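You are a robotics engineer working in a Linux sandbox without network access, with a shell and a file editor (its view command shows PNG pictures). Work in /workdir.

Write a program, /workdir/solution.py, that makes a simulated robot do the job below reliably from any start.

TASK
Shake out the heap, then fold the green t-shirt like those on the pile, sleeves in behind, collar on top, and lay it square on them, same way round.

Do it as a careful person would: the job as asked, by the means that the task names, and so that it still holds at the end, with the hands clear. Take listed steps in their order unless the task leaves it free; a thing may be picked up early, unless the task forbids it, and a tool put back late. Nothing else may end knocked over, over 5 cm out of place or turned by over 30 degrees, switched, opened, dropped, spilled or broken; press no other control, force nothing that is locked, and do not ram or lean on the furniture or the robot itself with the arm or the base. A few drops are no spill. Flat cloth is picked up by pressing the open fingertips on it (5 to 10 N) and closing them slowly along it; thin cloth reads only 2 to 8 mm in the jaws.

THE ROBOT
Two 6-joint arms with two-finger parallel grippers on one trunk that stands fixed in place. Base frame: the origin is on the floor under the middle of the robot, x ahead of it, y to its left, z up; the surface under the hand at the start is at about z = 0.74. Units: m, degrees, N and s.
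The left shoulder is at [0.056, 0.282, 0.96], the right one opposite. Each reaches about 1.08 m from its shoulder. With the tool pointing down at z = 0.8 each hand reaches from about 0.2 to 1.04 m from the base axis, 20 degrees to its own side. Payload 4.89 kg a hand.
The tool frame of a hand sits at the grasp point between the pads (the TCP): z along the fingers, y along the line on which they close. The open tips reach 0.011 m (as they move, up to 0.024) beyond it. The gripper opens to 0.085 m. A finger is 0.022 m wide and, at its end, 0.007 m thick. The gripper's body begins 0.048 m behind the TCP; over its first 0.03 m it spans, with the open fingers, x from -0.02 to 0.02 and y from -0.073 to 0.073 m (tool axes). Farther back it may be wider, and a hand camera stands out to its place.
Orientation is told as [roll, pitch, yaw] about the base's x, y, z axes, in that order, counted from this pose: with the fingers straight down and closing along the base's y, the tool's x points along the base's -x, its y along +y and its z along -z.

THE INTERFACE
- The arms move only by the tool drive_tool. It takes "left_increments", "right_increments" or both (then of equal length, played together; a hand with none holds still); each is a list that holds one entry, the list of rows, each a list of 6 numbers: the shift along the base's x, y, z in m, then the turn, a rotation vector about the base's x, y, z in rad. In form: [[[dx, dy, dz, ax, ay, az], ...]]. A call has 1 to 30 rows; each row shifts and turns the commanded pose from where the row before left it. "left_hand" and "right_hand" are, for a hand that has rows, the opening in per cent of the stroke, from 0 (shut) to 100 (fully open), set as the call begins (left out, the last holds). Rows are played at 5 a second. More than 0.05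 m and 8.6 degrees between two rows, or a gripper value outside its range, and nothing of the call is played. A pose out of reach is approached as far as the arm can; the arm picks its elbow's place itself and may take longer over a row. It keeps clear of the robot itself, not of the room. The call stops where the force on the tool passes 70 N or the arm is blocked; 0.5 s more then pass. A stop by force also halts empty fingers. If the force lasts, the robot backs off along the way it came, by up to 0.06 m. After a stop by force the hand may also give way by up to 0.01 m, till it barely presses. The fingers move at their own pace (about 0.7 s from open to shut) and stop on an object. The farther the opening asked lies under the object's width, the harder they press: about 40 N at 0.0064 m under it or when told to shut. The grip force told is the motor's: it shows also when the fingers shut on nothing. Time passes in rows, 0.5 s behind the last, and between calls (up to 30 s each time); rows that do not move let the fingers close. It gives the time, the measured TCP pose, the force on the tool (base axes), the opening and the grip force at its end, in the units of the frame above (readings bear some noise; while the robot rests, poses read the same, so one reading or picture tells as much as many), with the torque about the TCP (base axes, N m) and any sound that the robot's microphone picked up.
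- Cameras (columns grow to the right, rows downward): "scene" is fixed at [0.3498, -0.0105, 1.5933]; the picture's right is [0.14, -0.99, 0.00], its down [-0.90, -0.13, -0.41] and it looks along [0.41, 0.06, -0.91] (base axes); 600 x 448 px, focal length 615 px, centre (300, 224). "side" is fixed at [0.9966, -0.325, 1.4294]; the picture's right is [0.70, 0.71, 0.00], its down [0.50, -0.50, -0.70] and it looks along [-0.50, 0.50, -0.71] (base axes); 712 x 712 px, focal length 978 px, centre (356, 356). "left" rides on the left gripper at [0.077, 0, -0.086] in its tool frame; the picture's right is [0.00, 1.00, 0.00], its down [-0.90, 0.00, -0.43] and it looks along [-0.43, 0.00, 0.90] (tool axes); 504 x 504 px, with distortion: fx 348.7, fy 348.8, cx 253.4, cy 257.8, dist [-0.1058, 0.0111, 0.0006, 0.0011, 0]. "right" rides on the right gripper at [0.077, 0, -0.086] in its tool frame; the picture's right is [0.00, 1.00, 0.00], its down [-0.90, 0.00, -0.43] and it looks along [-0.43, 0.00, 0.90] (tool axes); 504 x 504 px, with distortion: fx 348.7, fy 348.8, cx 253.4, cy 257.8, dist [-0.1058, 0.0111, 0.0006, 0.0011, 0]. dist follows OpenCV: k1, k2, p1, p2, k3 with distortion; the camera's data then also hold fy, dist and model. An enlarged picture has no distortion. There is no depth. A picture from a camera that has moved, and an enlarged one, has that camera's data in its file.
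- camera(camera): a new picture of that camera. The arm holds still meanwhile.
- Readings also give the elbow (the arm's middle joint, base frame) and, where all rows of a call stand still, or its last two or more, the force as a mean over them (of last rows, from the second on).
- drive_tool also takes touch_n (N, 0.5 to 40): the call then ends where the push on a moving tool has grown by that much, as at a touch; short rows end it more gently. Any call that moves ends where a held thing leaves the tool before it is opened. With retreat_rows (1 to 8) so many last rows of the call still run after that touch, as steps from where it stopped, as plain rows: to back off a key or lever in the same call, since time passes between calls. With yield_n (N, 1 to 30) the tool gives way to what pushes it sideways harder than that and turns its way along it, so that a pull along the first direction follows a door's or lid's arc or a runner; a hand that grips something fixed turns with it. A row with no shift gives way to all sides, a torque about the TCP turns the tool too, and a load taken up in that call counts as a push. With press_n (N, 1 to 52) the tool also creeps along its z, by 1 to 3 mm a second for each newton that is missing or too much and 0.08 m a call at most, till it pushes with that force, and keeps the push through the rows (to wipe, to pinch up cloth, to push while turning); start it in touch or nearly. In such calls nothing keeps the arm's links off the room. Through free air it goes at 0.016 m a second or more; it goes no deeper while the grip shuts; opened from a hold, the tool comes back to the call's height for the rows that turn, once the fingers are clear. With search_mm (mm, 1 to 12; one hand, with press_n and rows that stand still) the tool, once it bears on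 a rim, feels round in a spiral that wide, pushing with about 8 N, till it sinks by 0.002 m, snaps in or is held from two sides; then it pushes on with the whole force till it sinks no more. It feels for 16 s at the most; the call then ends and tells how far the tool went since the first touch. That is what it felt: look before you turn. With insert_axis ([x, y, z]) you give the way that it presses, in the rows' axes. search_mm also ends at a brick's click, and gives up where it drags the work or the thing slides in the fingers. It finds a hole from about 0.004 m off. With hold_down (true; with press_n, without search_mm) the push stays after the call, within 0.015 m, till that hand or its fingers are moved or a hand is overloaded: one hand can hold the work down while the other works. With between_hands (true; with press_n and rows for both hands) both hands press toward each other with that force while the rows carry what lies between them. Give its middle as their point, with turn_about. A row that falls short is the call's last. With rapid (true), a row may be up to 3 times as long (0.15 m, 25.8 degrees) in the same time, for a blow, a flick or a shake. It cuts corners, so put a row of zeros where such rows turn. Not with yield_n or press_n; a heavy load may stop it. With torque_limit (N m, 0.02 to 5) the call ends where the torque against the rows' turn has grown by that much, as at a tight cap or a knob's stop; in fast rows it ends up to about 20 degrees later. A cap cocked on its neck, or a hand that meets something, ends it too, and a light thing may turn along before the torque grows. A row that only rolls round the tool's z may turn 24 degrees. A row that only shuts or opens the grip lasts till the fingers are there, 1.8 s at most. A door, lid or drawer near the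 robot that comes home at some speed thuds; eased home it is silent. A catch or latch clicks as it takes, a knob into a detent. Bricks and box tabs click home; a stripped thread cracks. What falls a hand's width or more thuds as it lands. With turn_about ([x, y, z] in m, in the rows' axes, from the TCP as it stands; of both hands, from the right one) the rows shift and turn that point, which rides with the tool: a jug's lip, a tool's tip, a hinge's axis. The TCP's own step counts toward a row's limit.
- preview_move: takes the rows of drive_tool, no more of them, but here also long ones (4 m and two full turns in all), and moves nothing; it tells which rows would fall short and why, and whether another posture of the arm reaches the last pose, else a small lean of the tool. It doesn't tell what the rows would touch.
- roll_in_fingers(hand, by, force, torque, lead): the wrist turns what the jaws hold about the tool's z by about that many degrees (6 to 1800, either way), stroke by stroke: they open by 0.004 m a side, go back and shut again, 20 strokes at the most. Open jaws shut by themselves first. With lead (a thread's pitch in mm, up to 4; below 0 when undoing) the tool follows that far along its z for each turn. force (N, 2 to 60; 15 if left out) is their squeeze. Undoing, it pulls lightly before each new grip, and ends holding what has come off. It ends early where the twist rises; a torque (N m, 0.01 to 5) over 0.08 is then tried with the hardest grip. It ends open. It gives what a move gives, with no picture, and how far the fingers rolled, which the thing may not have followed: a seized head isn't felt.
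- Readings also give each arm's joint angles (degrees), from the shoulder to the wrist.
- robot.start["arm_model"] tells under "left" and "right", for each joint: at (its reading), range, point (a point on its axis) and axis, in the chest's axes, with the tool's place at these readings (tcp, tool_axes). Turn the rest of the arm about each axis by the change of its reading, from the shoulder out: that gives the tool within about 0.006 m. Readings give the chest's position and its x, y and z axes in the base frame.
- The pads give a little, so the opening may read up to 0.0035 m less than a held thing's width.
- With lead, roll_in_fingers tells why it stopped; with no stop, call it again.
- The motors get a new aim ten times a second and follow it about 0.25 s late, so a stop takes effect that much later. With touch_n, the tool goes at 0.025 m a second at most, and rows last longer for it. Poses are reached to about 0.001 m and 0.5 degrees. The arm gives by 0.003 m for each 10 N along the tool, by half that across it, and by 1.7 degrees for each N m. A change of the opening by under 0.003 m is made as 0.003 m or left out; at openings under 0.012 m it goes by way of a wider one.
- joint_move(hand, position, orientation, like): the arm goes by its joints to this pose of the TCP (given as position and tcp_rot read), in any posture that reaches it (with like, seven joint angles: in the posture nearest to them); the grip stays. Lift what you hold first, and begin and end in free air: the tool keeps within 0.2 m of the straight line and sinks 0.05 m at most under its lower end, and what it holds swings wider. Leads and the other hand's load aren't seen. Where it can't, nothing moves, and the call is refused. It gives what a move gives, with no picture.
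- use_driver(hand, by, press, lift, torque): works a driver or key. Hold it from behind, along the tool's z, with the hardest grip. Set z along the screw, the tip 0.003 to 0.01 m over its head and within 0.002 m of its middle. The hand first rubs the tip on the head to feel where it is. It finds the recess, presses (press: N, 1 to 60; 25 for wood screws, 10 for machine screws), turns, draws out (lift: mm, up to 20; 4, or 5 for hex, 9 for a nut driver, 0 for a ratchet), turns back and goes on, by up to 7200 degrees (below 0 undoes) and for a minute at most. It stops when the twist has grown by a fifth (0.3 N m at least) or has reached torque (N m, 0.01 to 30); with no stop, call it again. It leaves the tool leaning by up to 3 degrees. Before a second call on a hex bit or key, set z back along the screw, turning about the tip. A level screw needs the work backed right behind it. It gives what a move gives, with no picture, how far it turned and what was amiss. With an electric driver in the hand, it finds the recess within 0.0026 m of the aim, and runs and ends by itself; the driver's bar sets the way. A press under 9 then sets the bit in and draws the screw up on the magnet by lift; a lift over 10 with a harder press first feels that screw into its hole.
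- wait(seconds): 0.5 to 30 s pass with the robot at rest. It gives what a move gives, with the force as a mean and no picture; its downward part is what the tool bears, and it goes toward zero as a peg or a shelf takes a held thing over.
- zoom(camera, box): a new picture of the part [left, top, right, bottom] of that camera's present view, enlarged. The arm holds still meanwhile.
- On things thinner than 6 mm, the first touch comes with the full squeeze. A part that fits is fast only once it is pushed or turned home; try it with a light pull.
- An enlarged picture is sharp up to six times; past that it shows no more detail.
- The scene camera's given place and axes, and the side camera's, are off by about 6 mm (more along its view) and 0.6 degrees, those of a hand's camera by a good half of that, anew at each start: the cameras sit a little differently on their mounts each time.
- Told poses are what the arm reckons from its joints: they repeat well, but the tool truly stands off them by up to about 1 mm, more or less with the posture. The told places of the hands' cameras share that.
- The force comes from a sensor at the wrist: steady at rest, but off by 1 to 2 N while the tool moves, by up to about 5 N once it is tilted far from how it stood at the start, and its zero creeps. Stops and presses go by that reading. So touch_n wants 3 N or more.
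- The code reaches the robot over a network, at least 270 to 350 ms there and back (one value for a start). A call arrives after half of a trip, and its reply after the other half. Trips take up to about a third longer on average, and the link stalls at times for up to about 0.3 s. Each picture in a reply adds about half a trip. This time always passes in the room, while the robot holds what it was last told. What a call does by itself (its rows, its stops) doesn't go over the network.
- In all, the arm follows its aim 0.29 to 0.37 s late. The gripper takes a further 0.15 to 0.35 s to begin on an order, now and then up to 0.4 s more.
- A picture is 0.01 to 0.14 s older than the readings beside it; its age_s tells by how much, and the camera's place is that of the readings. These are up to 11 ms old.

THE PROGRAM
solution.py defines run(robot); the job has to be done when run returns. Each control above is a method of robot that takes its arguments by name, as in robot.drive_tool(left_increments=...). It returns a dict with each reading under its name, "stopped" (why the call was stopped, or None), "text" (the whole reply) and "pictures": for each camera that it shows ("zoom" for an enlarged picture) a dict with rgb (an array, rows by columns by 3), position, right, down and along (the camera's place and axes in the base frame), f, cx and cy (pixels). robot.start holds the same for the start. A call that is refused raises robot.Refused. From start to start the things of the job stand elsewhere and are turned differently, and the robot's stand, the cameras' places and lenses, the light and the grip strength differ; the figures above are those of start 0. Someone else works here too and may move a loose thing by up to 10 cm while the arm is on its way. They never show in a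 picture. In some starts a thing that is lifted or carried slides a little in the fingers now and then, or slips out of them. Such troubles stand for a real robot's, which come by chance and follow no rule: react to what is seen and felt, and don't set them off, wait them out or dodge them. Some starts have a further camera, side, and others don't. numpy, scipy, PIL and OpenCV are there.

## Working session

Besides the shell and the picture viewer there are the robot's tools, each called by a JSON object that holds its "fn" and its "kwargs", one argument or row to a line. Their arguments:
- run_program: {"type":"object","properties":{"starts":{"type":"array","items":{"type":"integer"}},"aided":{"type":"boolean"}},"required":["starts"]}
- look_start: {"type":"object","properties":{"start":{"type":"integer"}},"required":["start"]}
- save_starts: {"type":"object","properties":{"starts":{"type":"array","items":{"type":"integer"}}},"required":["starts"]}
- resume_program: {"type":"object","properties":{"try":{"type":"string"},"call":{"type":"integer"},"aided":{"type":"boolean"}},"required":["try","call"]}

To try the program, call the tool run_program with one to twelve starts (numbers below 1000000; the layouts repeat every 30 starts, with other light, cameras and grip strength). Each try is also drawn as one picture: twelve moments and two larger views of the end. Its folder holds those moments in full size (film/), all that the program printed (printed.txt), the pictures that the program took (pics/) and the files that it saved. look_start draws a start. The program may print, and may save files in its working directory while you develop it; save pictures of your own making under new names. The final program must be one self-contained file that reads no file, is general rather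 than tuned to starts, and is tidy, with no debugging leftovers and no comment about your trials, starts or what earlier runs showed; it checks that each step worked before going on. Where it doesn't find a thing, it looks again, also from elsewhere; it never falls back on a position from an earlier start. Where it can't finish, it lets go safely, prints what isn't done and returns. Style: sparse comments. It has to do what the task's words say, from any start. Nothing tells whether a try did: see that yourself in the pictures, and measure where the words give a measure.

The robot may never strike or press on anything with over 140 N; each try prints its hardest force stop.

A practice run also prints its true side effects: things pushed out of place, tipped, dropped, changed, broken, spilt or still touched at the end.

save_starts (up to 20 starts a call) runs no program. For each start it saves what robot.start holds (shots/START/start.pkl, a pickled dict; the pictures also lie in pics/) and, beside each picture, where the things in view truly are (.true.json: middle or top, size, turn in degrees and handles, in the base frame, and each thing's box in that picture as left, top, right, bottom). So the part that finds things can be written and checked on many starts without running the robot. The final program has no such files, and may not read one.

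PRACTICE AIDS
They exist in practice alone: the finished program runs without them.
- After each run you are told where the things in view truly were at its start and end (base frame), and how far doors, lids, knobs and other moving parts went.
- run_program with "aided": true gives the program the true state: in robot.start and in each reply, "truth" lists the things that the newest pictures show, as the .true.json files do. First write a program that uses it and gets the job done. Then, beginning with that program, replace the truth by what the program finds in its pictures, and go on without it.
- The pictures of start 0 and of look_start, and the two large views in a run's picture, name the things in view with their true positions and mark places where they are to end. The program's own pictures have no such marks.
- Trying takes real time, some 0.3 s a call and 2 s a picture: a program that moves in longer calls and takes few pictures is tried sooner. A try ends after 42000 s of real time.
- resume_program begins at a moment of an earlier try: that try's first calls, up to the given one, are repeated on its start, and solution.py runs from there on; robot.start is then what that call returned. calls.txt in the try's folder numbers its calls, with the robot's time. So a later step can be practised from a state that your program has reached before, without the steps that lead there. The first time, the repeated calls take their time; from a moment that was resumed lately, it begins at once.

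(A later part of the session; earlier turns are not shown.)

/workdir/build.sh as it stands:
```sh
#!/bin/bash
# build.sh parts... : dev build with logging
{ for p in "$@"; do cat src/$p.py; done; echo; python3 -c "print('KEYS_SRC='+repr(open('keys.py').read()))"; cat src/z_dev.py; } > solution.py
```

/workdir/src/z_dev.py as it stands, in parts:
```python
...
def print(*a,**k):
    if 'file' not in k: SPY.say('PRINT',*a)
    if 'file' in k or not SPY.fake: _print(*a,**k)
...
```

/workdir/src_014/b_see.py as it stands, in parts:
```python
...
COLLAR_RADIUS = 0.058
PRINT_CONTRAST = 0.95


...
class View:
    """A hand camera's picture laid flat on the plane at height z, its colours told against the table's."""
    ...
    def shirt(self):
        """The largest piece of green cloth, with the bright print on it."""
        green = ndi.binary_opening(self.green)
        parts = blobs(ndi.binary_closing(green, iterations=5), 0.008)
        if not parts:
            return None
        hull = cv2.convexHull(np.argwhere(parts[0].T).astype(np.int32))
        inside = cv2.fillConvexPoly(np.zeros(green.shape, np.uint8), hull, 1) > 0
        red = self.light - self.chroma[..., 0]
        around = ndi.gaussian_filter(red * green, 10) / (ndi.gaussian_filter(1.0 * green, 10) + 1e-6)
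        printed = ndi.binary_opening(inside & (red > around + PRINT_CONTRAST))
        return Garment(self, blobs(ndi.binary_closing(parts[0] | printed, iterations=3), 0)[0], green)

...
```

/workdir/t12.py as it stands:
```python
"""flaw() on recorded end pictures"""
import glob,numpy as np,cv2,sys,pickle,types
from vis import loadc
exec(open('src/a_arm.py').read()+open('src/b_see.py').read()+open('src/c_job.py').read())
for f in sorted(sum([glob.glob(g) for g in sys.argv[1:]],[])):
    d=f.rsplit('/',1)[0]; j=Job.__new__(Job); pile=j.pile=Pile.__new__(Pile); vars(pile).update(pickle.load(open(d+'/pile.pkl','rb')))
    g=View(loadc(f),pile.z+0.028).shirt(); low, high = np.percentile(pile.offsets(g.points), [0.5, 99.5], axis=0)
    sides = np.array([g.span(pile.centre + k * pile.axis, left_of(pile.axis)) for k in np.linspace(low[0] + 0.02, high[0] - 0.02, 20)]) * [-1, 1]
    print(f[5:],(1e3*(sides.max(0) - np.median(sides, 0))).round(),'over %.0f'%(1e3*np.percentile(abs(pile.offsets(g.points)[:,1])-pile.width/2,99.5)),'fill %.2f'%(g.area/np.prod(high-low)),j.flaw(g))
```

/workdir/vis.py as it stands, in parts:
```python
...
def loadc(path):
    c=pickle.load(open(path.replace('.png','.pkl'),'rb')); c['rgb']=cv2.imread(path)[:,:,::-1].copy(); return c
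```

View /workdir/pics/v.png

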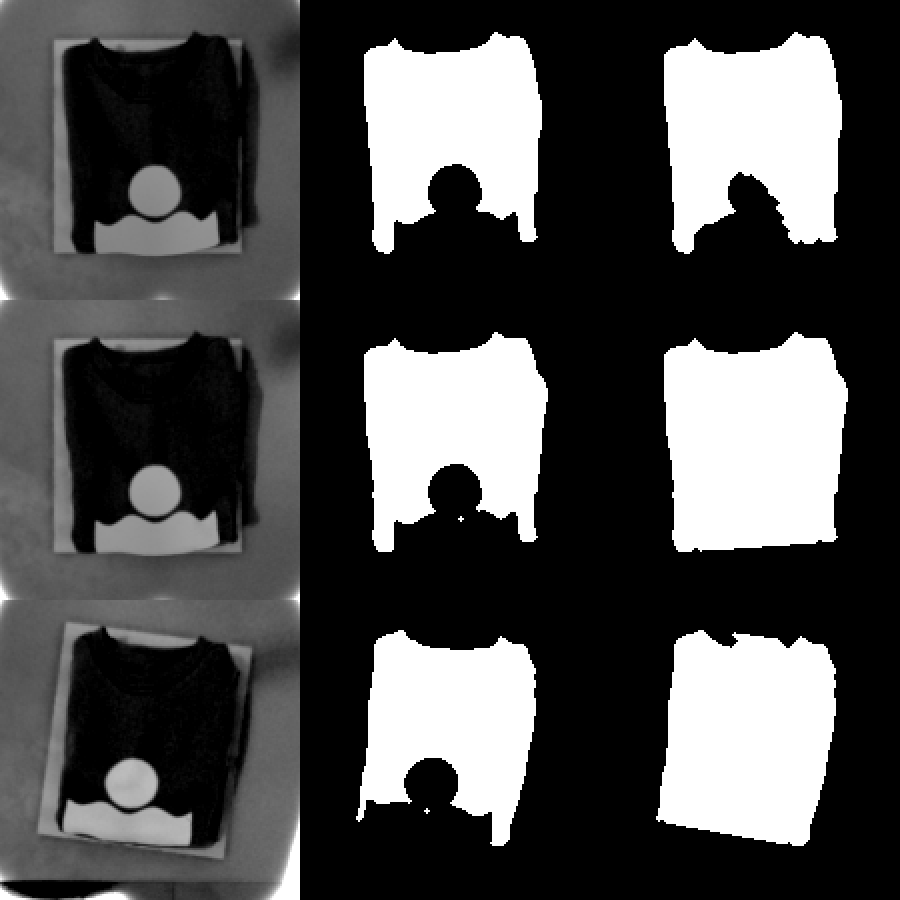

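```bash
cd /workdir && export OMP_NUM_THREADS=1 && nproc && cat > t14.py <<'EOF'
import glob,numpy as np,cv2,sys,pickle
from vis import loadc
exec(open('src/a_arm.py').read()+open('src/b_see.py').read()+open('src/c_job.py').read())
for f in sorted(sum([glob.glob(g) for g in sys.argv[1:]],[])):
    v=View(loadc(f),0.746); g=v.shirt()
    green=ndi.binary_opening(v.green); red=v.light-v.chroma[...,0]
    around = ndi.gaussian_filter(red * green, 10) / (ndi.gaussian_filter(1.0 * green, 10) + 1e-6)
    holes=ndi.binary_erosion(g.mask&~green,iterations=2)
    ring=ndi.binary_dilation(g.mask,iterations=12)&~ndi.binary_dilation(g.mask,iterations=3)&v.table
    c=red-around
    print(f[5:],g.face_up,'print',np.percentile(c[holes],[5,50]).round(2) if holes.any() else None,np.exp(np.percentile(red[holes],[5,50])).round() if holes.any() else None,'table',np.percentile(c[ring],[50,99]).round(2),np.exp(np.percentile(red[ring],[50,99])).round(),'green',np.exp(np.median(red[green])).round())
EOF
python3 t14.py 'runs/01[34]_*/c*_flat_left.png' 'runs/012_*/c*_flat_left.png'
```

```text
1
013_start15/c10_flat_left.png True print [0.84 1.15] [136. 187.] table [0.65 0.89] [134. 158.] green 64.0
013_start16/c12_flat_left.png True print [0.94 1.2 ] [172. 216.] table [0.64 0.94] [117. 142.] green 58.0
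013_start19/c12_flat_left.png True print [0.91 1.14] [189. 249.] table [0.6  0.85] [134. 194.] green 75.0
013_start2/c21_flat_left.png True print [0.9  1.17] [153. 200.] table [0.64 0.82] [151. 185.] green 74.0
013_start2/c60_flat_left.png True print [0.91 1.17] [153. 197.] table [0.63 0.83] [148. 182.] green 73.0
013_start20/c15_flat_left.png True print [0.85 1.06] [227. 276.] table [0.63 0.9 ] [161. 195.] green 79.0
013_start26/c12_flat_left.png True print [0.88 1.02] [188. 227.] table [0.63 0.86] [135. 185.] green 74.0
013_start26/c13_flat_left.png True print [0.92 1.04] [177. 228.] table [0.62 0.85] [140. 190.] green 75.0
013_start28/c12_flat_left.png True print [0.92 1.15] [175. 229.] table [0.66 0.87] [131. 173.] green 68.0
013_start3/c16_flat_left.png True print [0.85 1.15] [170. 220.] table [0.61 0.84] [117. 143.] green 62.0
013_start4/c10_flat_left.png True print [0.97 1.19] [122. 156.] table [0.7  0.91] [105. 139.] green 50.0
013_start6/c12_flat_left.png True print [0.83 1.02] [213. 263.] table [0.61 0.78] [160. 213.] green 87.0
013_start6/c13_flat_left.png True print [0.85 1.04] [187. 260.] table [0.61 0.81] [163. 218.] green 87.0
013_start7/c10_flat_left.png True print [0.88 1.12] [167. 211.] table [0.64 0.93] [151. 193.] green 75.0
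013_start7/c11_flat_left.png True print [0.83 1.12] [179. 217.] table [0.64 0.91] [145. 185.] green 71.0
013_start9/c10_flat_left.png True print [0.9  1.16] [138. 186.] table [0.68 0.9 ] [127. 156.] green 61.0
014_start11/c12_flat_left.png True print [0.87 1.13] [179. 226.] table [0.65 0.93] [128. 152.] green 63.0
014_start13/c12_flat_left.png True print [0.88 1.17] [168. 208.] table [0.66 0.82] [142. 167.] green 66.0
014_start15/c10_flat_left.png True print [0.88 1.14] [142. 185.] table [0.66 0.96] [132. 159.] green 63.0
014_start15/c55_flat_left.png True print [0.89 1.15] [133. 178.] table [0.66 0.89] [124. 151.] green 60.0
014_start18/c11_flat_left.png True print [0.88 1.18] [160. 205.] table [0.63 0.87] [111. 134.] green 53.0
014_start23/c12_flat_left.png True print [0.86 1.17] [131. 162.] table [0.64 0.78] [111. 125.] green 52.0
014_start24/c12_flat_left.png True print [0.97 1.18] [165. 211.] table [0.64 0.91] [112. 156.] green 63.0
014_start24/c13_flat_left.png True print [0.93 1.16] [137. 194.] table [0.64 0.86] [116. 162.] green 63.0
014_start25/c10_flat_left.png True print [0.9  1.16] [151. 204.] table [0.68 0.93] [143. 186.] green 68.0
014_start25/c11_flat_left.png True print [0.83 1.16] [148. 195.] table [0.66 0.82] [136. 182.] green 67.0
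014_start26/c12_flat_left.png True print [0.84 1.01] [190. 227.] table [0.61 0.85] [135. 184.] green 75.0
014_start26/c13_flat_left.png True print [0.86 1.04] [176. 227.] table [0.61 0.85] [137. 187.] green 75.0
014_start27/c10_flat_left.png True print [0.9  1.15] [130. 169.] table [0.67 0.94] [122. 157.] green 59.0
014_start29/c10_flat_left.png True print [0.85 1.13] [162. 216.] table [0.65 0.87] [153. 185.] green 74.0
014_start4/c10_flat_left.png True print [0.94 1.2 ] [108. 145.] table [0.69 0.93] [ 98. 129.] green 47.0
014_start5/c12_flat_left.png True print [0.98 1.18] [155. 200.] table [0.62 0.86] [105. 147.] green 59.0
```

```bash
cd /workdir && export OMP_NUM_THREADS=1 && python3 - <<'EOF'
s=open('src/b_see.py').read()
s=s.replace("PRINT_CONTRAST = 0.95\n","")
s=s.replace("""        printed = ndi.binary_opening(inside & (red > around + PRINT_CONTRAST))
""","""        # Near saturation the print stands out less from the cloth around it.
        printed = ndi.binary_opening(inside & (red > np.clip(np.log(228), around + 0.72, around + 0.95)))
""")
open('src/b_see.py','w').write(s)
EOF
python3 t12.py 'runs/014_*/c*_top[01]_right.png' | grep -E "26|23" ; python3 t14.py 'runs/01[34]_start*6/c*_lay_left.png' 'runs/013_start20/c*_lay_left.png'; cat t7.py | head -30; ls shots | wc -l; ls shots
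```

```text
014_start11/c26_top1_right.png [3. 3.] over 2 fill 0.99 None
014_start13/c26_top1_right.png [9. 3.] over 8 fill 0.97 None
014_start23/c25_top0_right.png [4. 2.] over -6 fill 0.98 None
014_start23/c26_top1_right.png [4. 2.] over -6 fill 0.98 None
014_start24/c26_top0_right.png [6. 2.] over -0 fill 0.96 None
014_start26/c26_top0_right.png [10.  3.] over 9 fill 0.96 None
014_start26/c27_top1_right.png [6. 3.] over 4 fill 0.97 None
014_start27/c23_top0_right.png [8. 7.] over 4 fill 0.94 None
014_start29/c23_top0_right.png [10. 11.] over 14 fill 0.92 None
014_start4/c23_top0_right.png [6. 5.] over 9 fill 0.95 None
014_start5/c26_top1_right.png [6. 3.] over 3 fill 0.95 None
013_start16/c09_lay_left.png True print [0.87 1.18] [166. 216.] table [0.64 0.99] [115. 141.] green 55.0
013_start20/c08_lay_left.png False print None None table [0.68 0.98] [151. 190.] green 68.0
013_start20/c11_lay_left.png True print [1.03 1.13] [216. 253.] table [0.69 0.84] [151. 181.] green 68.0
013_start20/c12_lay_left.png True print [0.96 1.07] [200. 236.] table [0.65 0.79] [140. 174.] green 71.0
013_start26/c09_lay_left.png True print [0.88 1.03] [189. 236.] table [0.6  0.94] [143. 186.] green 85.0
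013_start6/c09_lay_left.png True print [0.88 1.04] [200. 256.] table [0.59 0.9 ] [153. 200.] green 90.0
014_start26/c09_lay_left.png True print [0.82 1.02] [186. 236.] table [0.6  0.94] [145. 186.] green 85.0
"""checks on recorded pictures"""
import glob,numpy as np,cv2,sys,pickle,types
from vis import loadc
exec(open('src/a_arm.py').read()+open('src/b_see.py').read()+open('src/c_job.py').read())
for d in sorted(sum([glob.glob(f'runs/{r}_start*') for r in sys.argv[1:]],[])):
    P=lambda tag:sorted(glob.glob(f'{d}/c*_{tag}.png'))
    j=Job.__new__(Job); z=pickle.load(open(d+'/pile.pkl','rb'))['z']
    v=View(loadc(P('stack_right')[-1]),z); j.pile=Pile(v.pile()); j.edge=View(loadc(P('survey_right')[0]),0.78).near_edge()
    g=View(loadc(P('flat_left')[-1]),0.746).shirt(); out=[j.is_spread(g,g.hem()),round(j.pile.distance(g.points).min(),3)]
    for j.folds,tag in ((1,'half_left'),(2,'strip_left')):
        g=View(loadc(P(tag)[-1]),0.749).shirt(); out+=[j.is_folded(g),round(g.collar(g.long_axis())[1],3)]
    g=View(loadc(P('top_right')[-1]),z+0.028).shirt(); pile=j.pile
    low, high = np.percentile(pile.offsets(g.points), [0.5, 99.5], axis=0); col,dk=g.collar(pile.axis)
    bare = g.view.seen & (np.linalg.norm(g.view.chroma - pile.colour, axis=-1) < 0.17)
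    print(d[5:],*out,'| size',(1e3*(high-low-pile.size)).round(),'edges',(1e3*([high,-low]-pile.size/2)).round().ravel(),'fill %.2f'%(g.area/np.prod(high-low)),'collar',(1e3*pile.offsets(col)).round(),'%.3f'%dk,'bare %.4f'%(bare.sum()*4e-6),g.face_up,j.flaw(g))
30
0
1
10
11
12
13
14
15
16
17
18
19
2
20
21
22
23
24
25
26
27
28
29
3
4
5
6
7
8
9
```

```bash
cd /workdir && cut -c1-400 keys.py | head -20; cat dry4.py; cat lay.py; ls runs | tail -5; cat runs/014_start26/log.txt | cut -c1-230 | tail -60
```

```text
KEYS={0: (0.6692, 0.27, 1.0439, 0.693, -0.2273, 0.9358), 1: (0.6854, 0.3949, 0.9653, 0.6565, -0.1828, 0.9584), 2: (0.5496, 0.1107, 0.9918, 0.6344, -0.4135, 0.9359), 3: (0.6294, 0.4137, 0.9557, 0.5445, -0.1337, 0.9684), 4: (0.5497, 0.2497, 0.982, 0.5997, -0.2771, 0.9567), 5: (0.5483, 0.1168, 0.9694, 0.6679, -0.4193, 1.0091), 6: (0.59, 0.1704, 0.9981, 0.5813, -0.2516, 1.0349), 7: (0.5694, 0.2992, 0.

def start_no(robot):
    v=np.r_[robot.start['left_position'],robot.start['right_position']]
    return min(KEYS,key=lambda k:np.abs(np.array(KEYS[k])-v).sum())
"""kinematic dry run with sprite pictures"""
import sys,pickle,os,glob,numpy as np,cv2,time
from scipy.spatial.transform import Rotation as Rot
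from scipy import ndimage as ndi
import lay,vis
NS={}; exec(open('/workdir/solution.py').read(),NS)
HANDS=NS['HANDS']; R0=NS['TOOL_DOWN']; dirv=lay.dirv; lo=NS['left_of']; GRID=NS['GRID']
def sprite(s,tag,z,anchor,head,what='shirt'):
    c=vis.loadc(glob.glob(f'/workdir/runs/007_start{s}/c*_{tag}.png')[0]); v=NS['View'](c,z); g=getattr(v,what)()
    rgb=np.exp(v.light[...,None]-np.stack([v.chroma[...,0]+0.05,0*v.light,v.chroma[...,1]+0.1],-1))-4
    if anchor is None: anchor=g.centre
    return dict(rgb=rgb,mask=g.mask,a=np.array(anchor),u=dirv(head))
SP=dict(heap=sprite(9,'close_left',0.746,lay.layout(9)['heap'],0),up=sprite(9,'lay1_left',0.746,(0.68,0.31),90),down=sprite(0,'lay1_left',0.746,(0.68,0.31),90),
        flat=sprite(12,'lay2_left',0.746,(0.48,0.04),0),pile=sprite(12,'close_right',0.78,lay.layout(12)['pc'],lay.layout(12)['yaw'],'pile'))
class Fake:
    fake=True
    class Refused(Exception): pass
    def __init__(s,no):
        s.start=pickle.load(open(f'/workdir/shots/{no}/start.pkl','rb')); s.L=L=lay.layout(no)
        s.st={h:[np.array(s.start[h+'_position']),Rot.from_euler('xyz',s.start[h+'_tcp_rot'],degrees=True).as_matrix()@R0] for h in HANDS}; s.op={h:0.085 for h in HANDS}; s.t=0; s.n=0; s.warn=[]
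        s.state='heap'; s.at=L['heap']; s.u=dirv(180 if L['type']==1 else 0); s.cut=[9,-9,-9]; s.z=0.746; s.pull=0; s.seq=[]
        c=s.start['pictures']['left']; px=np.stack(np.meshgrid(np.arange(504.),np.arange(504.)),-1).reshape(-1,1,2)
        s.rays=cv2.undistortPoints(px,np.array([[c['f'],0,c['cx']],[0,c['fy'],c['cy']],[0,0,1]]),np.array(c['dist'])).reshape(504,504,2)
    def reply(s,stopped=None):
        r={'t':s.t,'stopped':stopped,'text':'','pictures':{}}
        for h,(p,R) in s.st.items():
            r[h+'_position']=p.tolist(); r[h+'_tcp_rot']=Rot.from_matrix(R@R0.T).as_euler('xyz',degrees=True).tolist(); r[h+'_ft_force']=[0,s.pull*(1 if h=='right' else -1),0]; r[h+'_opening']=s.op[h]
        return r
    def q(s): r=s.reply(); return np.stack([NS['measured_pose'](r,h) for h in HANDS])
    def drive_tool(s,**k):
        s.n+=1; hs=[h for h in HANDS if h+'_increments' in k]; n=len(k[hs[0]+'_increments'][0]); assert 1<=n<=30
        m=3 if k.get('rapid') else 1; assert not(k.get('rapid') and ('press_n' in k or 'touch_n' in k)); s.pull=0
        if k.get('left_hand',0)>0 and s.op['left']<0.01: s.released(s.q())
        for h in hs:
            if h+'_hand' in k: assert 0<=k[h+'_hand']<=100; s.op[h]=max(0.006,k[h+'_hand']*0.00085)
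        stop=None; Q=[]
        for i in range(n):
            for h in hs:
                r=np.array(k[h+'_increments'][0][i]); assert np.linalg.norm(r[:3])<=0.05*m and np.degrees(np.linalg.norm(r[3:]))<=8.6*m,(s.n,r)
                s.st[h]=[s.st[h][0]+r[:3],Rot.from_rotvec(r[3:]).as_matrix()@s.st[h][1]]
            Q.append(s.q()); s.t+=0.2
            if 'touch_n' in k:
                s.t+=0.2
                if np.linalg.norm(Q[-1][0,:3]-Q[-1][1,:3])>0.49: stop='stopped in row: the force on the tool changed by as much as was asked'; s.pull=3; break
        if k.get('press_n')==3: s.st['right'][0][2]=0.786+0.022
        Q=np.array(Q); ax,st,roll,bend,b=NS['arm_shape'](Q); W={}
        g=NS['gaps'](b).min(); low=(b[...,1:,2]-NS['BALLS'][1:]).min()
        if st.max()>0.8: W['ext']=st.max(0).round(3).tolist()
        if abs(roll).max()>165: W['roll']=abs(roll).max(0).round().tolist()
        if bend.min()<0.35: W['bend']=round(bend.min(),2)
        if g<0.04: W['gap']=round(g,3)
        if low<0.745: W['low']=round(low,3)
        if Q[...,2].min()<0.74: W['tip']=round(Q[...,2].min(),3)
        if W: s.warn.append((s.n,W))
        s.t+=1.0
        return s.reply(stop)
    def released(s,q):
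        m=q[:,:2].mean(0); e=q[0,:2]-q[1,:2]; w=np.linalg.norm(e); e/=w; f=-lo(e)
        if s.state=='heap': s.state='down' if s.L['type']==1 else 'up'; s.at,s.u=m,-f
        elif s.state=='down': s.state='up'; s.at,s.u=m,f
        elif s.state=='up': s.state='flat'; s.at,s.u=m,f
        elif s.state=='flat': s.state='half'; s.cut[0]=(m-s.at)@lo(s.u)+0.004
        elif s.state=='half': s.state='strip'; s.cut[1]=(m-s.at)@lo(s.u)-0.002
        elif s.state=='strip': s.state='done'; s.at,s.u=m-0.235*f,f; s.cut[2]=0.21; s.cut[0]+=0.012; s.z=0.81
        s.seq.append(s.state)
    def camera(s,camera):
        s.n+=1; s.t+=0.4; r=s.reply(); c=dict(s.start['pictures']['left']); p,R=s.st[camera]
        c.update(position=p+R@[0.077,0,-0.086],right=R@[0,1,0],down=R@[-0.903,0,-0.43],along=R@[-0.43,0,0.903])
        d=c['along']+s.rays[...,:1]*c['right']+s.rays[...,1:]*c['down']
        hit=lambda z:c['position'][:2]+d[...,:2]*((z-c['position'][2])/np.minimum(d[...,2:],-1e-3))
        P=hit(0.74); im=np.where(((P[...,0]>s.L['edge'])&(P[...,0]<s.L['edge']+0.8)&(abs(P[...,1])<0.62))[...,None],[133.,140,126],[150.,122,92])
        P=hit(0.748)-s.L['pc']; u=dirv(s.L['yaw']); im[(abs(P@u)<0.12)&(abs(P@lo(u))<0.107)]=[190,150,100]
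        def paste(sp,z,at,u,cut=(9,-9,-9)):
            P=hit(z)-at; l,v=P@u,P@lo(u); G=sp['a']+l[...,None]*sp['u']+v[...,None]*lo(sp['u']); k=NS['sample'](sp['mask'],G)&(v<cut[0])&(v>cut[1])&(l>cut[2]); im[k]=NS['sample'](sp['rgb'],G)[k]
        paste(SP['pile'],0.78,s.L['pc'],u); paste(SP.get(s.state,SP['flat']),s.z,s.at,s.u,s.cut)
        c['rgb']=np.clip(im,0,255).astype(np.uint8); r['pictures']={camera:c}; return r
if __name__=='__main__':
    for no in [int(a) for a in sys.argv[1:]] or range(30):
        os.chdir('/workdir'); f=Fake(no); os.makedirs(f'/tmp/dry/{no}',exist_ok=True); os.chdir(f'/tmp/dry/{no}'); t=time.process_time()
        try: NS['run'](f); err=''
        except NS['Trouble'] as e: err='TROUBLE %s at %d'%(e,f.n)
        print(no,'t %.0f calls %d cpu %.1f'%(f.t,f.n,time.process_time()-t),'.'.join(f.seq),err,f.warn,[l.strip() for l in open('log.txt') if l.startswith(('PRINT','FLAW'))][:6],flush=True)
import pickle,json,glob,numpy as np
def truth(s):
    T={}
    for f in glob.glob(f'shots/{s}/pics/*.true.json'):
        j=json.load(open(f)); j=j if isinstance(j,list) else j.get('things',j)
        for x in j: T[x['name']]=x
    return T
def dirv(a): return np.array([np.cos(np.radians(a)),np.sin(np.radians(a))])
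def layout(s):
    T=truth(s); bl=T['folded blue t-shirt']; g=[v for k,v in T.items() if 'green' in k][0]
    c=np.array(g['centre'][:2])
    return dict(heap=c,edge=round((c[0]-0.25)/0.05)*0.05,pc=np.array(bl['centre'][:2]),yaw=bl['yaw']+90,type=1 if g['neck'][0]>c[0] else 2,T=T)
if __name__=='__main__':
    L=[]
    for s in range(30):
        l=layout(s); u=dirv(l['yaw']); v=np.array([-u[1],u[0]]); B=np.array([0.06,0.42])
        d=lambda a,b:np.linalg.norm(l['pc']+a*u+b*v-B)
        L.append((d(-0.105,0.08),s,l['type'],l['edge'],l['heap'][1],l['pc'].round(3),(l['yaw']+180)%360-180,d(0,0.08),d(0.105,0.08)))
    for x in sorted(L,key=lambda x:x[0]): print('near %.3f start %2d type %d edge %.2f heapy %.2f pile %s yaw %5.1f mid %.3f far %.3f'%x)
014_start26
014_start27
014_start29
014_start4
014_start5
47 find_shirt n=4 t=105.7 r=2139 | [0.639, 0.053, 1.194, -6, -6, 0] F[-0.5, 0.0, -0.5] op85.3 | [0.499, -0.33, 1.05, 0, 0, 0] F[0.1, 0.3, -0.7] op28.3 
48 cam c16_half_left 
      own [[0.483, 0.04, 0.744], [0.485, -0.122, 0.742], [0.794, -0.125, 0.741], [0.791, 0.021, 0.741]] neck [0.895, 0.034, 0.742] top 0.769
49 fold_side.pinch n=4 t=108.9 r=2148 | [0.877, -0.047, 0.844, 12, -1, 2] F[-0.1, 0.1, 1.3] op35.7 | [0.486, -0.064, 0.843, 0, 0, 2] F[0.1, -0.8, -0.3] op36.3 
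50 cam c17_pinch_left 
      own [[0.483, 0.04, 0.744], [0.485, -0.122, 0.742], [0.794, -0.125, 0.741], [0.791, 0.021, 0.741]] neck [0.895, 0.034, 0.742] top 0.769
51 cam c18_pinch_right 
      own [[0.483, 0.04, 0.744], [0.485, -0.122, 0.742], [0.794, -0.125, 0.741], [0.791, 0.021, 0.741]] neck [0.895, 0.034, 0.742] top 0.769
52 fold_side.pinch n=4 t=112.1 r=2166 | [0.878, -0.048, 0.753, 12, 0, 2] F[-0.2, -0.1, 1.4] op35.7 | [0.485, -0.064, 0.751, 0, 0, 2] F[0.9, 0.2, -0.3] op36.3 
53 fold_side.pinch n=3 t=113.7 r=2204 | [0.878, -0.047, 0.747, 12, 0, 2] F[0.8, 0.0, 1.5] op35.7 | [0.486, -0.063, 0.743, 0, 0, 2] F[-2.0, -1.6, 10.0] op36.3 
54 fold_side.pinch n=1 t=119.7 r=2404 | [0.88, -0.047, 0.746, 12, 0, 2] F[-1.5, 0.7, 7.5] op3.2 | [0.486, -0.063, 0.744, 0, 0, 2] F[1.0, -1.0, 6.6] op3.6 
55 fold_side.carry n=13 t=123.4 r=2523 | [0.88, -0.051, 0.754, 23, 15, 2] F[0.3, 0.9, 2.1] op3.2 | [0.485, -0.067, 0.754, -1, 25, 3] F[0.2, -1.3, -1.5] op3.2 
56 fold_side.let_go n=5 t=126.2 r=2569 | [0.866, -0.059, 0.904, 25, 14, 2] F[0.6, 0.4, 2.1] op27.9 | [0.486, -0.082, 0.905, -1, 25, 3] F[-0.2, -0.8, -1.8] op28.3 
57 find_shirt n=4 t=129.6 r=2578 | [0.629, 0.036, 1.196, -5, -7, 0] F[0.1, 0.6, -0.2] op85.3 | [0.5, -0.33, 1.05, 0, 0, 0] F[0.1, 0.1, -0.8] op28.3 
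58 cam c19_strip_left 
      own [[0.482, 0.037, 0.744], [0.477, -0.017, 0.743], [0.809, -0.02, 0.741], [0.79, 0.018, 0.741]] neck [0.897, 0.019, 0.742] top 0.774
59 stack.locate_pile n=4 t=133.3 r=2590 | [0.501, 0.419, 1.05, 0, 0, 0] F[0.1, -0.1, 0.0] op85.3 | [0.44, -0.391, 1.092, -8, 0, 0] F[0.7, 0.7, -0.3] op85.3 
60 cam c20_locate_pile_right 
      own [[0.482, 0.037, 0.744], [0.477, -0.017, 0.743], [0.809, -0.02, 0.741], [0.79, 0.018, 0.741]] neck [0.897, 0.019, 0.742] top 0.774
61 stack.locate_pile n=6 t=136.2 r=2601 | [0.5, 0.42, 1.05, 0, 0, 0] F[-0.1, 0.2, 0.1] op85.3 | [0.409, -0.422, 1.072, 0, 8, -90] F[0.6, -0.2, -0.9] op85.3 
62 cam c21_locate_pile_right 
      own [[0.482, 0.037, 0.744], [0.477, -0.017, 0.743], [0.809, -0.02, 0.741], [0.79, 0.018, 0.741]] neck [0.897, 0.019, 0.742] top 0.774
63 stack.locate_pile n=13 t=140.6 r=2614 | [0.5, 0.42, 1.05, 0, 0, 0] F[0.0, -0.1, -0.2] op85.3 | [0.409, -0.358, 1.072, 0, -7, 90] F[0.5, 0.2, -0.4] op85.3 
64 cam c22_locate_pile_right 
      own [[0.482, 0.037, 0.744], [0.477, -0.017, 0.743], [0.809, -0.02, 0.741], [0.79, 0.018, 0.741]] neck [0.897, 0.019, 0.742] top 0.774
65 stack.pinch n=7 t=144.7 r=2625 | [0.691, 0.076, 0.851, 0, -17, -90] F[-0.5, 0.0, 0.1] op60.5 | [0.692, -0.044, 0.85, 0, 16, 90] F[0.2, -1.1, -1.2] op60.1 
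66 cam c23_pinch_left 
      own [[0.482, 0.037, 0.744], [0.477, -0.017, 0.743], [0.809, -0.02, 0.741], [0.79, 0.018, 0.741]] neck [0.897, 0.019, 0.742] top 0.774
67 cam c24_pinch_right 
      own [[0.482, 0.037, 0.744], [0.477, -0.017, 0.743], [0.809, -0.02, 0.741], [0.79, 0.018, 0.741]] neck [0.897, 0.019, 0.742] top 0.774
68 stack.pinch n=4 t=147.8 r=2647 | [0.693, 0.074, 0.757, 0, -17, -90] F[0.0, 0.6, 0.7] op60.5 | [0.692, -0.042, 0.758, 0, 17, 90] F[0.4, -0.7, -1.2] op60.1 
69 stack.pinch n=3 t=149.4 r=2702 | [0.692, 0.072, 0.745, 0, -17, -90] F[-0.1, 0.3, 0.8] op60.5 | [0.693, -0.039, 0.744, 0, 17, 90] F[0.0, -1.3, -1.2] op60.5 
70 stack.pinch n=1 t=152.5 r=2898 | [0.693, 0.071, 0.749, 0, -17, -90] F[-0.2, 0.1, 8.3] op6.1 | [0.694, -0.039, 0.747, 0, 17, 90] F[1.3, -0.8, 8.2] op5.7 
71 stack.carry n=18 t=157.2 r=3103 | [0.548, -0.325, 1.025, 10, -18, -88] F[0.3, 0.1, -0.1] op6.1 | [0.553, -0.435, 1.024, 9, 19, 92] F[-0.2, -1.4, -2.2] op5.7 
72 stack.carry n=10 t=160.3 r=3233 | [0.335, -0.333, 0.824, -13, -28, -88] F[-0.3, -0.3, -0.6] op6.1 | [0.34, -0.443, 0.824, 0, 17, 92] F[0.4, -1.1, -1.3] op5.7 
73 stack.let_go n=6 t=163.4 r=3319 | [0.343, -0.316, 0.977, -14, -28, -88] F[-0.2, 0.4, -1.0] op54.8 | [0.34, -0.455, 0.983, -1, 17, 92] F[-0.1, -0.9, -1.5] op55.2 
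74  n=7 t=166.7 r=3328 | [0.5, 0.42, 1.051, 0, 0, 0] F[-0.5, 0.5, -0.3] op54.8 | [0.442, -0.386, 1.149, -8, 0, 0] F[-0.1, -0.2, -0.9] op85.3 
75 cam c25__right 
      own [[0.495, -0.347, 0.802], [0.511, -0.436, 0.795], [0.455, -0.417, 0.797], [0.446, -0.372, 0.796]] neck [0.516, -0.379, 0.791] top 0.831
FLAW None size [-2.  2.] edges [ 2. -8. -5. 10.]
PRINT undone: None
pile [ 0.41167536 -0.38537516] 2.375111771813852 0.7893766593178859 0.17303041056676696 0.20752879118537812 edge 0.2100000000000001
76  n=1 t=169.6 r=3338 | [0.499, 0.421, 1.05, 0, 0, 0] F[-0.1, -0.5, 0.0] op54.8 | [0.445, -0.385, 1.082, -8, 0, 0] F[-0.1, 0.0, -0.5] op85.3 
77 cam c26_top0_right 
      own [[0.495, -0.347, 0.802], [0.511, -0.436, 0.795], [0.455, -0.417, 0.797], [0.446, -0.372, 0.796]] neck [0.516, -0.379, 0.791] top 0.831
78 square_up n=7 t=173.5 r=3351 | [0.44, -0.242, 0.92, 1, -28, -88] F[-0.4, 0.1, 0.1] op62.8 | [0.453, -0.525, 0.92, -1, 28, 92] F[0.4, -2.1, -1.6] op63.2 
79 square_up n=8 t=177.1 r=3402 | [0.444, -0.298, 0.79, 1, -28, -88] F[-0.4, 0.8, 0.2] op62.8 | [0.449, -0.47, 0.79, -1, 28, 93] F[0.9, -1.6, -1.7] op63.2 
80 square_up n=4 t=179.8 r=3445 | [0.441, -0.243, 0.92, 1, -28, -88] F[-0.5, 0.6, 0.1] op62.8 | [0.452, -0.526, 0.92, -1, 28, 92] F[-0.5, -1.4, -1.8] op63.2 
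81  n=7 t=183.1 r=3453 | [0.5, 0.42, 1.05, 0, 0, 0] F[-0.2, 0.0, 0.1] op62.8 | [0.443, -0.386, 1.082, -7, 0, 0] F[0.4, 0.1, -0.5] op85.3 
82 cam c27_top1_right 
      own [[0.495, -0.347, 0.802], [0.509, -0.433, 0.792], [0.455, -0.417, 0.796], [0.446, -0.372, 0.796]] neck [0.516, -0.378, 0.791] top 0.831
83 square_up n=7 t=186.2 r=3464 | [0.439, -0.242, 0.92, 1, -28, -88] F[-1.1, 0.7, -0.1] op62.8 | [0.453, -0.527, 0.92, -1, 28, 92] F[-0.3, -1.4, -2.3] op63.2 
84 square_up n=9 t=189.9 r=3531 | [0.445, -0.312, 0.79, 1, -28, -88] F[-1.4, 0.4, 1.4] op62.8 | [0.45, -0.453, 0.79, -1, 28, 92] F[-0.1, -2.3, -1.4] op63.2 
85 square_up n=5 t=192.0 r=3574 | [0.44, -0.241, 0.919, 1, -28, -88] F[-1.1, 0.3, -0.5] op62.8 | [0.453, -0.526, 0.921, -1, 28, 92] F[-0.1, -1.3, -1.9] op63.2 
86  n=7 t=195.3 r=3581 | [0.501, 0.419, 1.05, 0, 0, 0] F[-0.1, 0.5, 0.0] op62.8 | [0.443, -0.386, 1.082, -7, 0, 0] F[0.0, 0.2, -0.5] op85.3 
87 cam c28_top2_right 
      own [[0.496, -0.346, 0.803], [0.507, -0.426, 0.791], [0.455, -0.412, 0.796], [0.444, -0.368, 0.796]] neck [0.516, -0.374, 0.791] top 0.829
88  n=11 t=199.2 r=3592 | [0.501, 0.42, 1.051, 0, 0, 0] F[0.1, 0.4, 0.1] op62.8 | [0.682, -0.385, 0.931, -25, 0, -160] F[0.7, 0.6, 0.0] op85.3 
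89 cam c29_low_right 
      own [[0.496, -0.346, 0.803], [0.507, -0.426, 0.791], [0.455, -0.412, 0.796], [0.444, -0.368, 0.796]] neck [0.516, -0.374, 0.791] top 0.829
```

```bash
cd /workdir && export OMP_NUM_THREADS=1 && ./build.sh a_arm b_see c_job v_var && timeout 550 python3 dry4.py 23 5 12 && cp -r src src_015
```

```text
23 t 136 calls 81 cpu 6.1 up.flat.half.strip.done  [] ['FLAW None size [-4. 10.] edges [-6.  8.  1.  2.]', 'PRINT undone: None']
5 t 136 calls 81 cpu 6.1 up.flat.half.strip.done  [] ['FLAW None size [-4.  9.] edges [ 1.  7. -5.  2.]', 'PRINT undone: None']
12 t 132 calls 77 cpu 5.7 up.flat.half.strip.done  [] ['FLAW None size [-6.  8.] edges [-6.  7.  0.  1.]', 'PRINT undone: None']
```

{"fn": "run_program", "kwargs": {
  "starts": [53,33,38,40,50,31,35,54,49,42,44,52],
  "aided": true
}}

```text
start 53: the program ran to its end; ended at 170 s after 83 calls; force stops 0; side effects: none; picture: runs/015_start53/film.png
truly, at the start (base frame, m): green t-shirt middle [0.747, 0.011, 0.772], its own corners (two of the hem, then the upper outer ends) [[0.826, 0.016, 0.741], [0.754, 0.007, 0.741], [0.698, 0.109, 0.741], [0.802, -0.066, 0.741]], the middle of its top edge [0.663, 0.033, 0.745], 20% lying open; folded blue t-shirt middle [0.715, -0.384, 0.779], turned -89.0 degrees; folded yellow t-shirt middle [0.725, -0.38, 0.758], turned -91.0 degrees; linen board middle [0.72, -0.38, 0.744], turned -90.0 degrees
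truly, at the end (base frame, m): green t-shirt middle [0.707, -0.384, 0.804], its own corners (two of the hem, then the upper outer ends) [[0.819, -0.357, 0.802], [0.811, -0.399, 0.806], [0.743, -0.407, 0.81], [0.747, -0.384, 0.801]], the middle of its top edge [0.808, -0.376, 0.805], 25% lying open; folded blue t-shirt middle [0.715, -0.384, 0.779], turned -89.0 degrees; folded yellow t-shirt middle [0.725, -0.38, 0.758], turned -91.0 degrees; linen board middle [0.72, -0.38, 0.744], turned -90.0 degrees
undone: None

start 33: the program ran to its end; ended at 215 s after 98 calls; force stops 0; side effects: none; picture: runs/015_start33/film.png
truly, at the start (base frame, m): green t-shirt middle [0.853, 0.179, 0.772], its own corners (two of the hem, then the upper outer ends) [[0.774, 0.175, 0.741], [0.846, 0.184, 0.741], [0.902, 0.081, 0.741], [0.798, 0.256, 0.741]], the middle of its top edge [0.937, 0.157, 0.745], 21% lying open; folded blue t-shirt middle [0.815, -0.235, 0.779], turned -89.0 degrees; folded yellow t-shirt middle [0.825, -0.231, 0.758], turned -91.0 degrees; linen board middle [0.82, -0.23, 0.744], turned -90.0 degrees
truly, at the end (base frame, m): green t-shirt middle [0.81, -0.235, 0.805], its own corners (two of the hem, then the upper outer ends) [[0.913, -0.195, 0.797], [0.922, -0.285, 0.801], [0.846, -0.24, 0.798], [0.857, -0.224, 0.8]], the middle of its top edge [0.913, -0.238, 0.796], 26% lying open; folded blue t-shirt middle [0.815, -0.235, 0.779], turned -89.0 degrees; folded yellow t-shirt middle [0.825, -0.231, 0.758], turned -91.0 degrees; linen board middle [0.82, -0.23, 0.744], turned -90.0 degrees
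undone: None

start 38: the program ran to its end; ended at 212 s after 98 calls; force stops 0; side effects: none; picture: runs/015_start38/film.png
truly, at the start (base frame, m): green t-shirt middle [0.803, -0.02, 0.772], its own corners (two of the hem, then the upper outer ends) [[0.724, -0.025, 0.741], [0.796, -0.016, 0.741], [0.852, -0.119, 0.741], [0.748, 0.056, 0.741]], the middle of its top edge [0.887, -0.043, 0.745], 21% lying open; folded blue t-shirt middle [0.712, -0.389, 0.779], turned -76.0 degrees; folded yellow t-shirt middle [0.722, -0.376, 0.758], turned -78.0 degrees; linen board middle [0.716, -0.383, 0.744], turned -77.0 degrees
truly, at the end (base frame, m): green t-shirt middle [0.706, -0.389, 0.807], its own corners (two of the hem, then the upper outer ends) [[0.798, -0.328, 0.794], [0.801, -0.385, 0.799], [0.746, -0.402, 0.808], [0.747, -0.371, 0.803]], the middle of its top edge [0.798, -0.352, 0.794], 25% lying open; folded blue t-shirt middle [0.712, -0.389, 0.779], turned -76.0 degrees; folded yellow t-shirt middle [0.722, -0.376, 0.758], turned -78.0 degrees; linen board middle [0.716, -0.383, 0.744], turned -77.0 degrees
undone: None

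start 40: the program ran to its end; ended at 202 s after 94 calls; force stops 0; side effects: none; picture: runs/015_start40/film.png
truly, at the start (base frame, m): green t-shirt middle [0.753, 0.079, 0.772], its own corners (two of the hem, then the upper outer ends) [[0.674, 0.075, 0.741], [0.746, 0.084, 0.741], [0.802, -0.019, 0.741], [0.698, 0.156, 0.741]], the middle of its top edge [0.837, 0.057, 0.745], 21% lying open; folded blue t-shirt middle [0.715, -0.335, 0.779], turned -89.0 degrees; folded yellow t-shirt middle [0.725, -0.331, 0.758], turned -91.0 degrees; linen board middle [0.72, -0.33, 0.744], turned -90.0 degrees
truly, at the end (base frame, m): green t-shirt middle [0.708, -0.338, 0.806], its own corners (two of the hem, then the upper outer ends) [[0.793, -0.313, 0.795], [0.784, -0.349, 0.808], [0.732, -0.362, 0.805], [0.73, -0.309, 0.805]], the middle of its top edge [0.811, -0.338, 0.791], 24% lying open; folded blue t-shirt middle [0.715, -0.335, 0.779], turned -89.0 degrees; folded yellow t-shirt middle [0.725, -0.331, 0.758], turned -91.0 degrees; linen board middle [0.72, -0.33, 0.744], turned -90.0 degrees
undone: None

start 50: the program ran to its end; ended at 200 s after 96 calls; force stops 0; side effects: none; picture: runs/015_start50/film.png
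truly, at the start (base frame, m): green t-shirt middle [0.803, 0.129, 0.772], its own corners (two of the hem, then the upper outer ends) [[0.724, 0.125, 0.741], [0.796, 0.134, 0.741], [0.852, 0.031, 0.741], [0.748, 0.206, 0.741]], the middle of its top edge [0.887, 0.107, 0.745], 21% lying open; folded blue t-shirt middle [0.728, -0.282, 0.779], turned -99.0 degrees; folded yellow t-shirt middle [0.738, -0.285, 0.758], turned -101.0 degrees; linen board middle [0.734, -0.278, 0.744], turned -100.0 degrees
truly, at the end (base frame, m): green t-shirt middle [0.723, -0.277, 0.806], its own corners (two of the hem, then the upper outer ends) [[0.84, -0.254, 0.802], [0.828, -0.332, 0.8], [0.769, -0.278, 0.797], [0.761, -0.246, 0.807]], the middle of its top edge [0.821, -0.29, 0.797], 25% lying open; folded blue t-shirt middle [0.728, -0.282, 0.779], turned -99.0 degrees; folded yellow t-shirt middle [0.738, -0.285, 0.758], turned -101.0 degrees; linen board middle [0.734, -0.278, 0.744], turned -100.0 degrees
undone: None

start 31: the program ran to its end; ended at 220 s after 99 calls; force stops 0; side effects: none; picture: runs/015_start31/film.png
truly, at the start (base frame, m): green t-shirt middle [0.853, 0.179, 0.772], its own corners (two of the hem, then the upper outer ends) [[0.774, 0.175, 0.741], [0.846, 0.184, 0.741], [0.902, 0.081, 0.741], [0.798, 0.256, 0.741]], the middle of its top edge [0.937, 0.157, 0.745], 21% lying open; folded blue t-shirt middle [0.764, -0.21, 0.779], turned -98.0 degrees; folded yellow t-shirt middle [0.774, -0.213, 0.758], turned -100.0 degrees; linen board middle [0.77, -0.206, 0.744], turned -99.0 degrees
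truly, at the end (base frame, m): green t-shirt middle [0.754, -0.207, 0.81], its own corners (two of the hem, then the upper outer ends) [[0.855, -0.184, 0.798], [0.836, -0.261, 0.792], [0.8, -0.211, 0.807], [0.804, -0.197, 0.811]], the middle of its top edge [0.849, -0.239, 0.792], 24% lying open; folded blue t-shirt middle [0.764, -0.21, 0.779], turned -98.0 degrees; folded yellow t-shirt middle [0.774, -0.213, 0.758], turned -100.0 degrees; linen board middle [0.77, -0.206, 0.744], turned -99.0 degrees
undone: None

start 35: the program ran to its end; ended at 185 s after 83 calls; force stops 0; side effects: none; picture: runs/015_start35/film.png
truly, at the start (base frame, m): green t-shirt middle [0.447, 0.011, 0.772], its own corners (two of the hem, then the upper outer ends) [[0.526, 0.016, 0.741], [0.454, 0.007, 0.741], [0.398, 0.109, 0.741], [0.502, -0.066, 0.741]], the middle of its top edge [0.363, 0.033, 0.745], 20% lying open; folded blue t-shirt middle [0.364, -0.366, 0.779], turned -81.0 degrees; folded yellow t-shirt middle [0.375, -0.355, 0.758], turned -83.0 degrees; linen board middle [0.368, -0.361, 0.744], turned -82.0 degrees
truly, at the end (base frame, m): green t-shirt middle [0.351, -0.37, 0.805], its own corners (two of the hem, then the upper outer ends) [[0.439, -0.291, 0.795], [0.471, -0.415, 0.806], [0.391, -0.393, 0.808], [0.386, -0.38, 0.794]], the middle of its top edge [0.452, -0.348, 0.791], 26% lying open; folded blue t-shirt middle [0.364, -0.366, 0.779], turned -81.0 degrees; folded yellow t-shirt middle [0.375, -0.355, 0.758], turned -83.0 degrees; linen board middle [0.368, -0.361, 0.744], turned -82.0 degrees
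undone: None

start 54: the program ran to its end; ended at 164 s after 80 calls; force stops 0; side effects: none; picture: runs/015_start54/film.png
truly, at the start (base frame, m): green t-shirt middle [0.447, 0.011, 0.772], its own corners (two of the hem, then the upper outer ends) [[0.526, 0.016, 0.741], [0.454, 0.007, 0.741], [0.398, 0.109, 0.741], [0.502, -0.066, 0.741]], the middle of its top edge [0.363, 0.033, 0.745], 20% lying open; folded blue t-shirt middle [0.362, -0.327, 0.779], turned -96.0 degrees; folded yellow t-shirt middle [0.372, -0.33, 0.758], turned -99.0 degrees; linen board middle [0.368, -0.323, 0.744], turned -97.0 degrees
truly, at the end (base frame, m): green t-shirt middle [0.353, -0.328, 0.805], its own corners (two of the hem, then the upper outer ends) [[0.469, -0.292, 0.795], [0.449, -0.376, 0.797], [0.38, -0.364, 0.802], [0.383, -0.332, 0.799]], the middle of its top edge [0.456, -0.338, 0.795], 26% lying open; folded blue t-shirt middle [0.362, -0.327, 0.779], turned -96.0 degrees; folded yellow t-shirt middle [0.372, -0.33, 0.758], turned -99.0 degrees; linen board middle [0.368, -0.323, 0.744], turned -97.0 degrees
undone: None

start 49: the program ran to its end; ended at 165 s after 80 calls; force stops 0; side effects: none; picture: runs/015_start49/film.png
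truly, at the start (base frame, m): green t-shirt middle [0.447, 0.011, 0.772], its own corners (two of the hem, then the upper outer ends) [[0.526, 0.015, 0.741], [0.454, 0.006, 0.741], [0.398, 0.109, 0.741], [0.502, -0.066, 0.741]], the middle of its top edge [0.363, 0.033, 0.745], 20% lying open; folded blue t-shirt middle [0.368, -0.368, 0.779], turned -87.0 degrees; folded yellow t-shirt middle [0.379, -0.362, 0.758], turned -90.0 degrees; linen board middle [0.373, -0.363, 0.744], turned -89.0 degrees
truly, at the end (base frame, m): green t-shirt middle [0.355, -0.37, 0.806], its own corners (two of the hem, then the upper outer ends) [[0.449, -0.332, 0.8], [0.436, -0.389, 0.807], [0.385, -0.395, 0.81], [0.382, -0.349, 0.802]], the middle of its top edge [0.459, -0.363, 0.793], 25% lying open; folded blue t-shirt middle [0.368, -0.368, 0.779], turned -87.0 degrees; folded yellow t-shirt middle [0.379, -0.362, 0.758], turned -90.0 degrees; linen board middle [0.373, -0.363, 0.744], turned -89.0 degrees
undone: None

start 42: the program ran to its end; ended at 178 s after 79 calls; force stops 0; side effects: none; picture: runs/015_start42/film.png
truly, at the start (base frame, m): green t-shirt middle [0.697, 0.061, 0.772], its own corners (two of the hem, then the upper outer ends) [[0.776, 0.065, 0.741], [0.704, 0.056, 0.741], [0.648, 0.159, 0.741], [0.752, -0.016, 0.741]], the middle of its top edge [0.613, 0.083, 0.745], 20% lying open; folded blue t-shirt middle [0.679, -0.333, 0.779], turned -90.0 degrees; folded yellow t-shirt middle [0.689, -0.33, 0.758], turned -93.0 degrees; linen board middle [0.684, -0.328, 0.744], turned -92.0 degrees
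truly, at the end (base frame, m): green t-shirt middle [0.665, -0.331, 0.807], its own corners (two of the hem, then the upper outer ends) [[0.753, -0.313, 0.797], [0.748, -0.401, 0.794], [0.7, -0.373, 0.806], [0.686, -0.352, 0.795]], the middle of its top edge [0.776, -0.325, 0.792], 26% lying open; folded blue t-shirt middle [0.679, -0.333, 0.779], turned -90.0 degrees; folded yellow t-shirt middle [0.689, -0.33, 0.758], turned -93.0 degrees; linen board middle [0.684, -0.328, 0.744], turned -92.0 degrees
undone: None

start 44: the program ran to its end; ended at 160 s after 74 calls; force stops 0; side effects: none; picture: runs/015_start44/film.png
truly, at the start (base frame, m): green t-shirt middle [0.697, 0.061, 0.772], its own corners (two of the hem, then the upper outer ends) [[0.776, 0.065, 0.741], [0.704, 0.056, 0.741], [0.648, 0.159, 0.741], [0.752, -0.016, 0.741]], the middle of its top edge [0.613, 0.083, 0.745], 20% lying open; folded blue t-shirt middle [0.62, -0.33, 0.779], turned -104.0 degrees; folded yellow t-shirt middle [0.63, -0.33, 0.758], turned -107.0 degrees; linen board middle [0.626, -0.327, 0.744], turned -106.0 degrees
truly, at the end (base frame, m): green t-shirt middle [0.609, -0.327, 0.809], its own corners (two of the hem, then the upper outer ends) [[0.714, -0.324, 0.791], [0.677, -0.364, 0.804], [0.642, -0.363, 0.818], [0.634, -0.371, 0.807]], the middle of its top edge [0.708, -0.353, 0.791], 24% lying open; folded blue t-shirt middle [0.62, -0.33, 0.779], turned -104.0 degrees; folded yellow t-shirt middle [0.63, -0.33, 0.758], turned -107.0 degrees; linen board middle [0.626, -0.327, 0.744], turned -106.0 degrees
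undone: None

start 52: the program ran to its end; ended at 201 s after 87 calls; force stops 0; side effects: none; picture: runs/015_start52/film.png
truly, at the start (base frame, m): green t-shirt middle [0.753, 0.13, 0.772], its own corners (two of the hem, then the upper outer ends) [[0.674, 0.125, 0.741], [0.746, 0.134, 0.741], [0.802, 0.031, 0.741], [0.698, 0.206, 0.741]], the middle of its top edge [0.837, 0.107, 0.745], 21% lying open; folded blue t-shirt middle [0.665, -0.262, 0.779], turned -95.0 degrees; folded yellow t-shirt middle [0.675, -0.264, 0.758], turned -98.0 degrees; linen board middle [0.671, -0.258, 0.744], turned -96.0 degrees
truly, at the end (base frame, m): green t-shirt middle [0.656, -0.26, 0.805], its own corners (two of the hem, then the upper outer ends) [[0.764, -0.237, 0.798], [0.756, -0.317, 0.796], [0.687, -0.263, 0.794], [0.706, -0.235, 0.806]], the middle of its top edge [0.754, -0.269, 0.794], 25% lying open; folded blue t-shirt middle [0.665, -0.262, 0.779], turned -95.0 degrees; folded yellow t-shirt middle [0.675, -0.264, 0.758], turned -98.0 degrees; linen board middle [0.671, -0.258, 0.744], turned -96.0 degrees
undone: None
```

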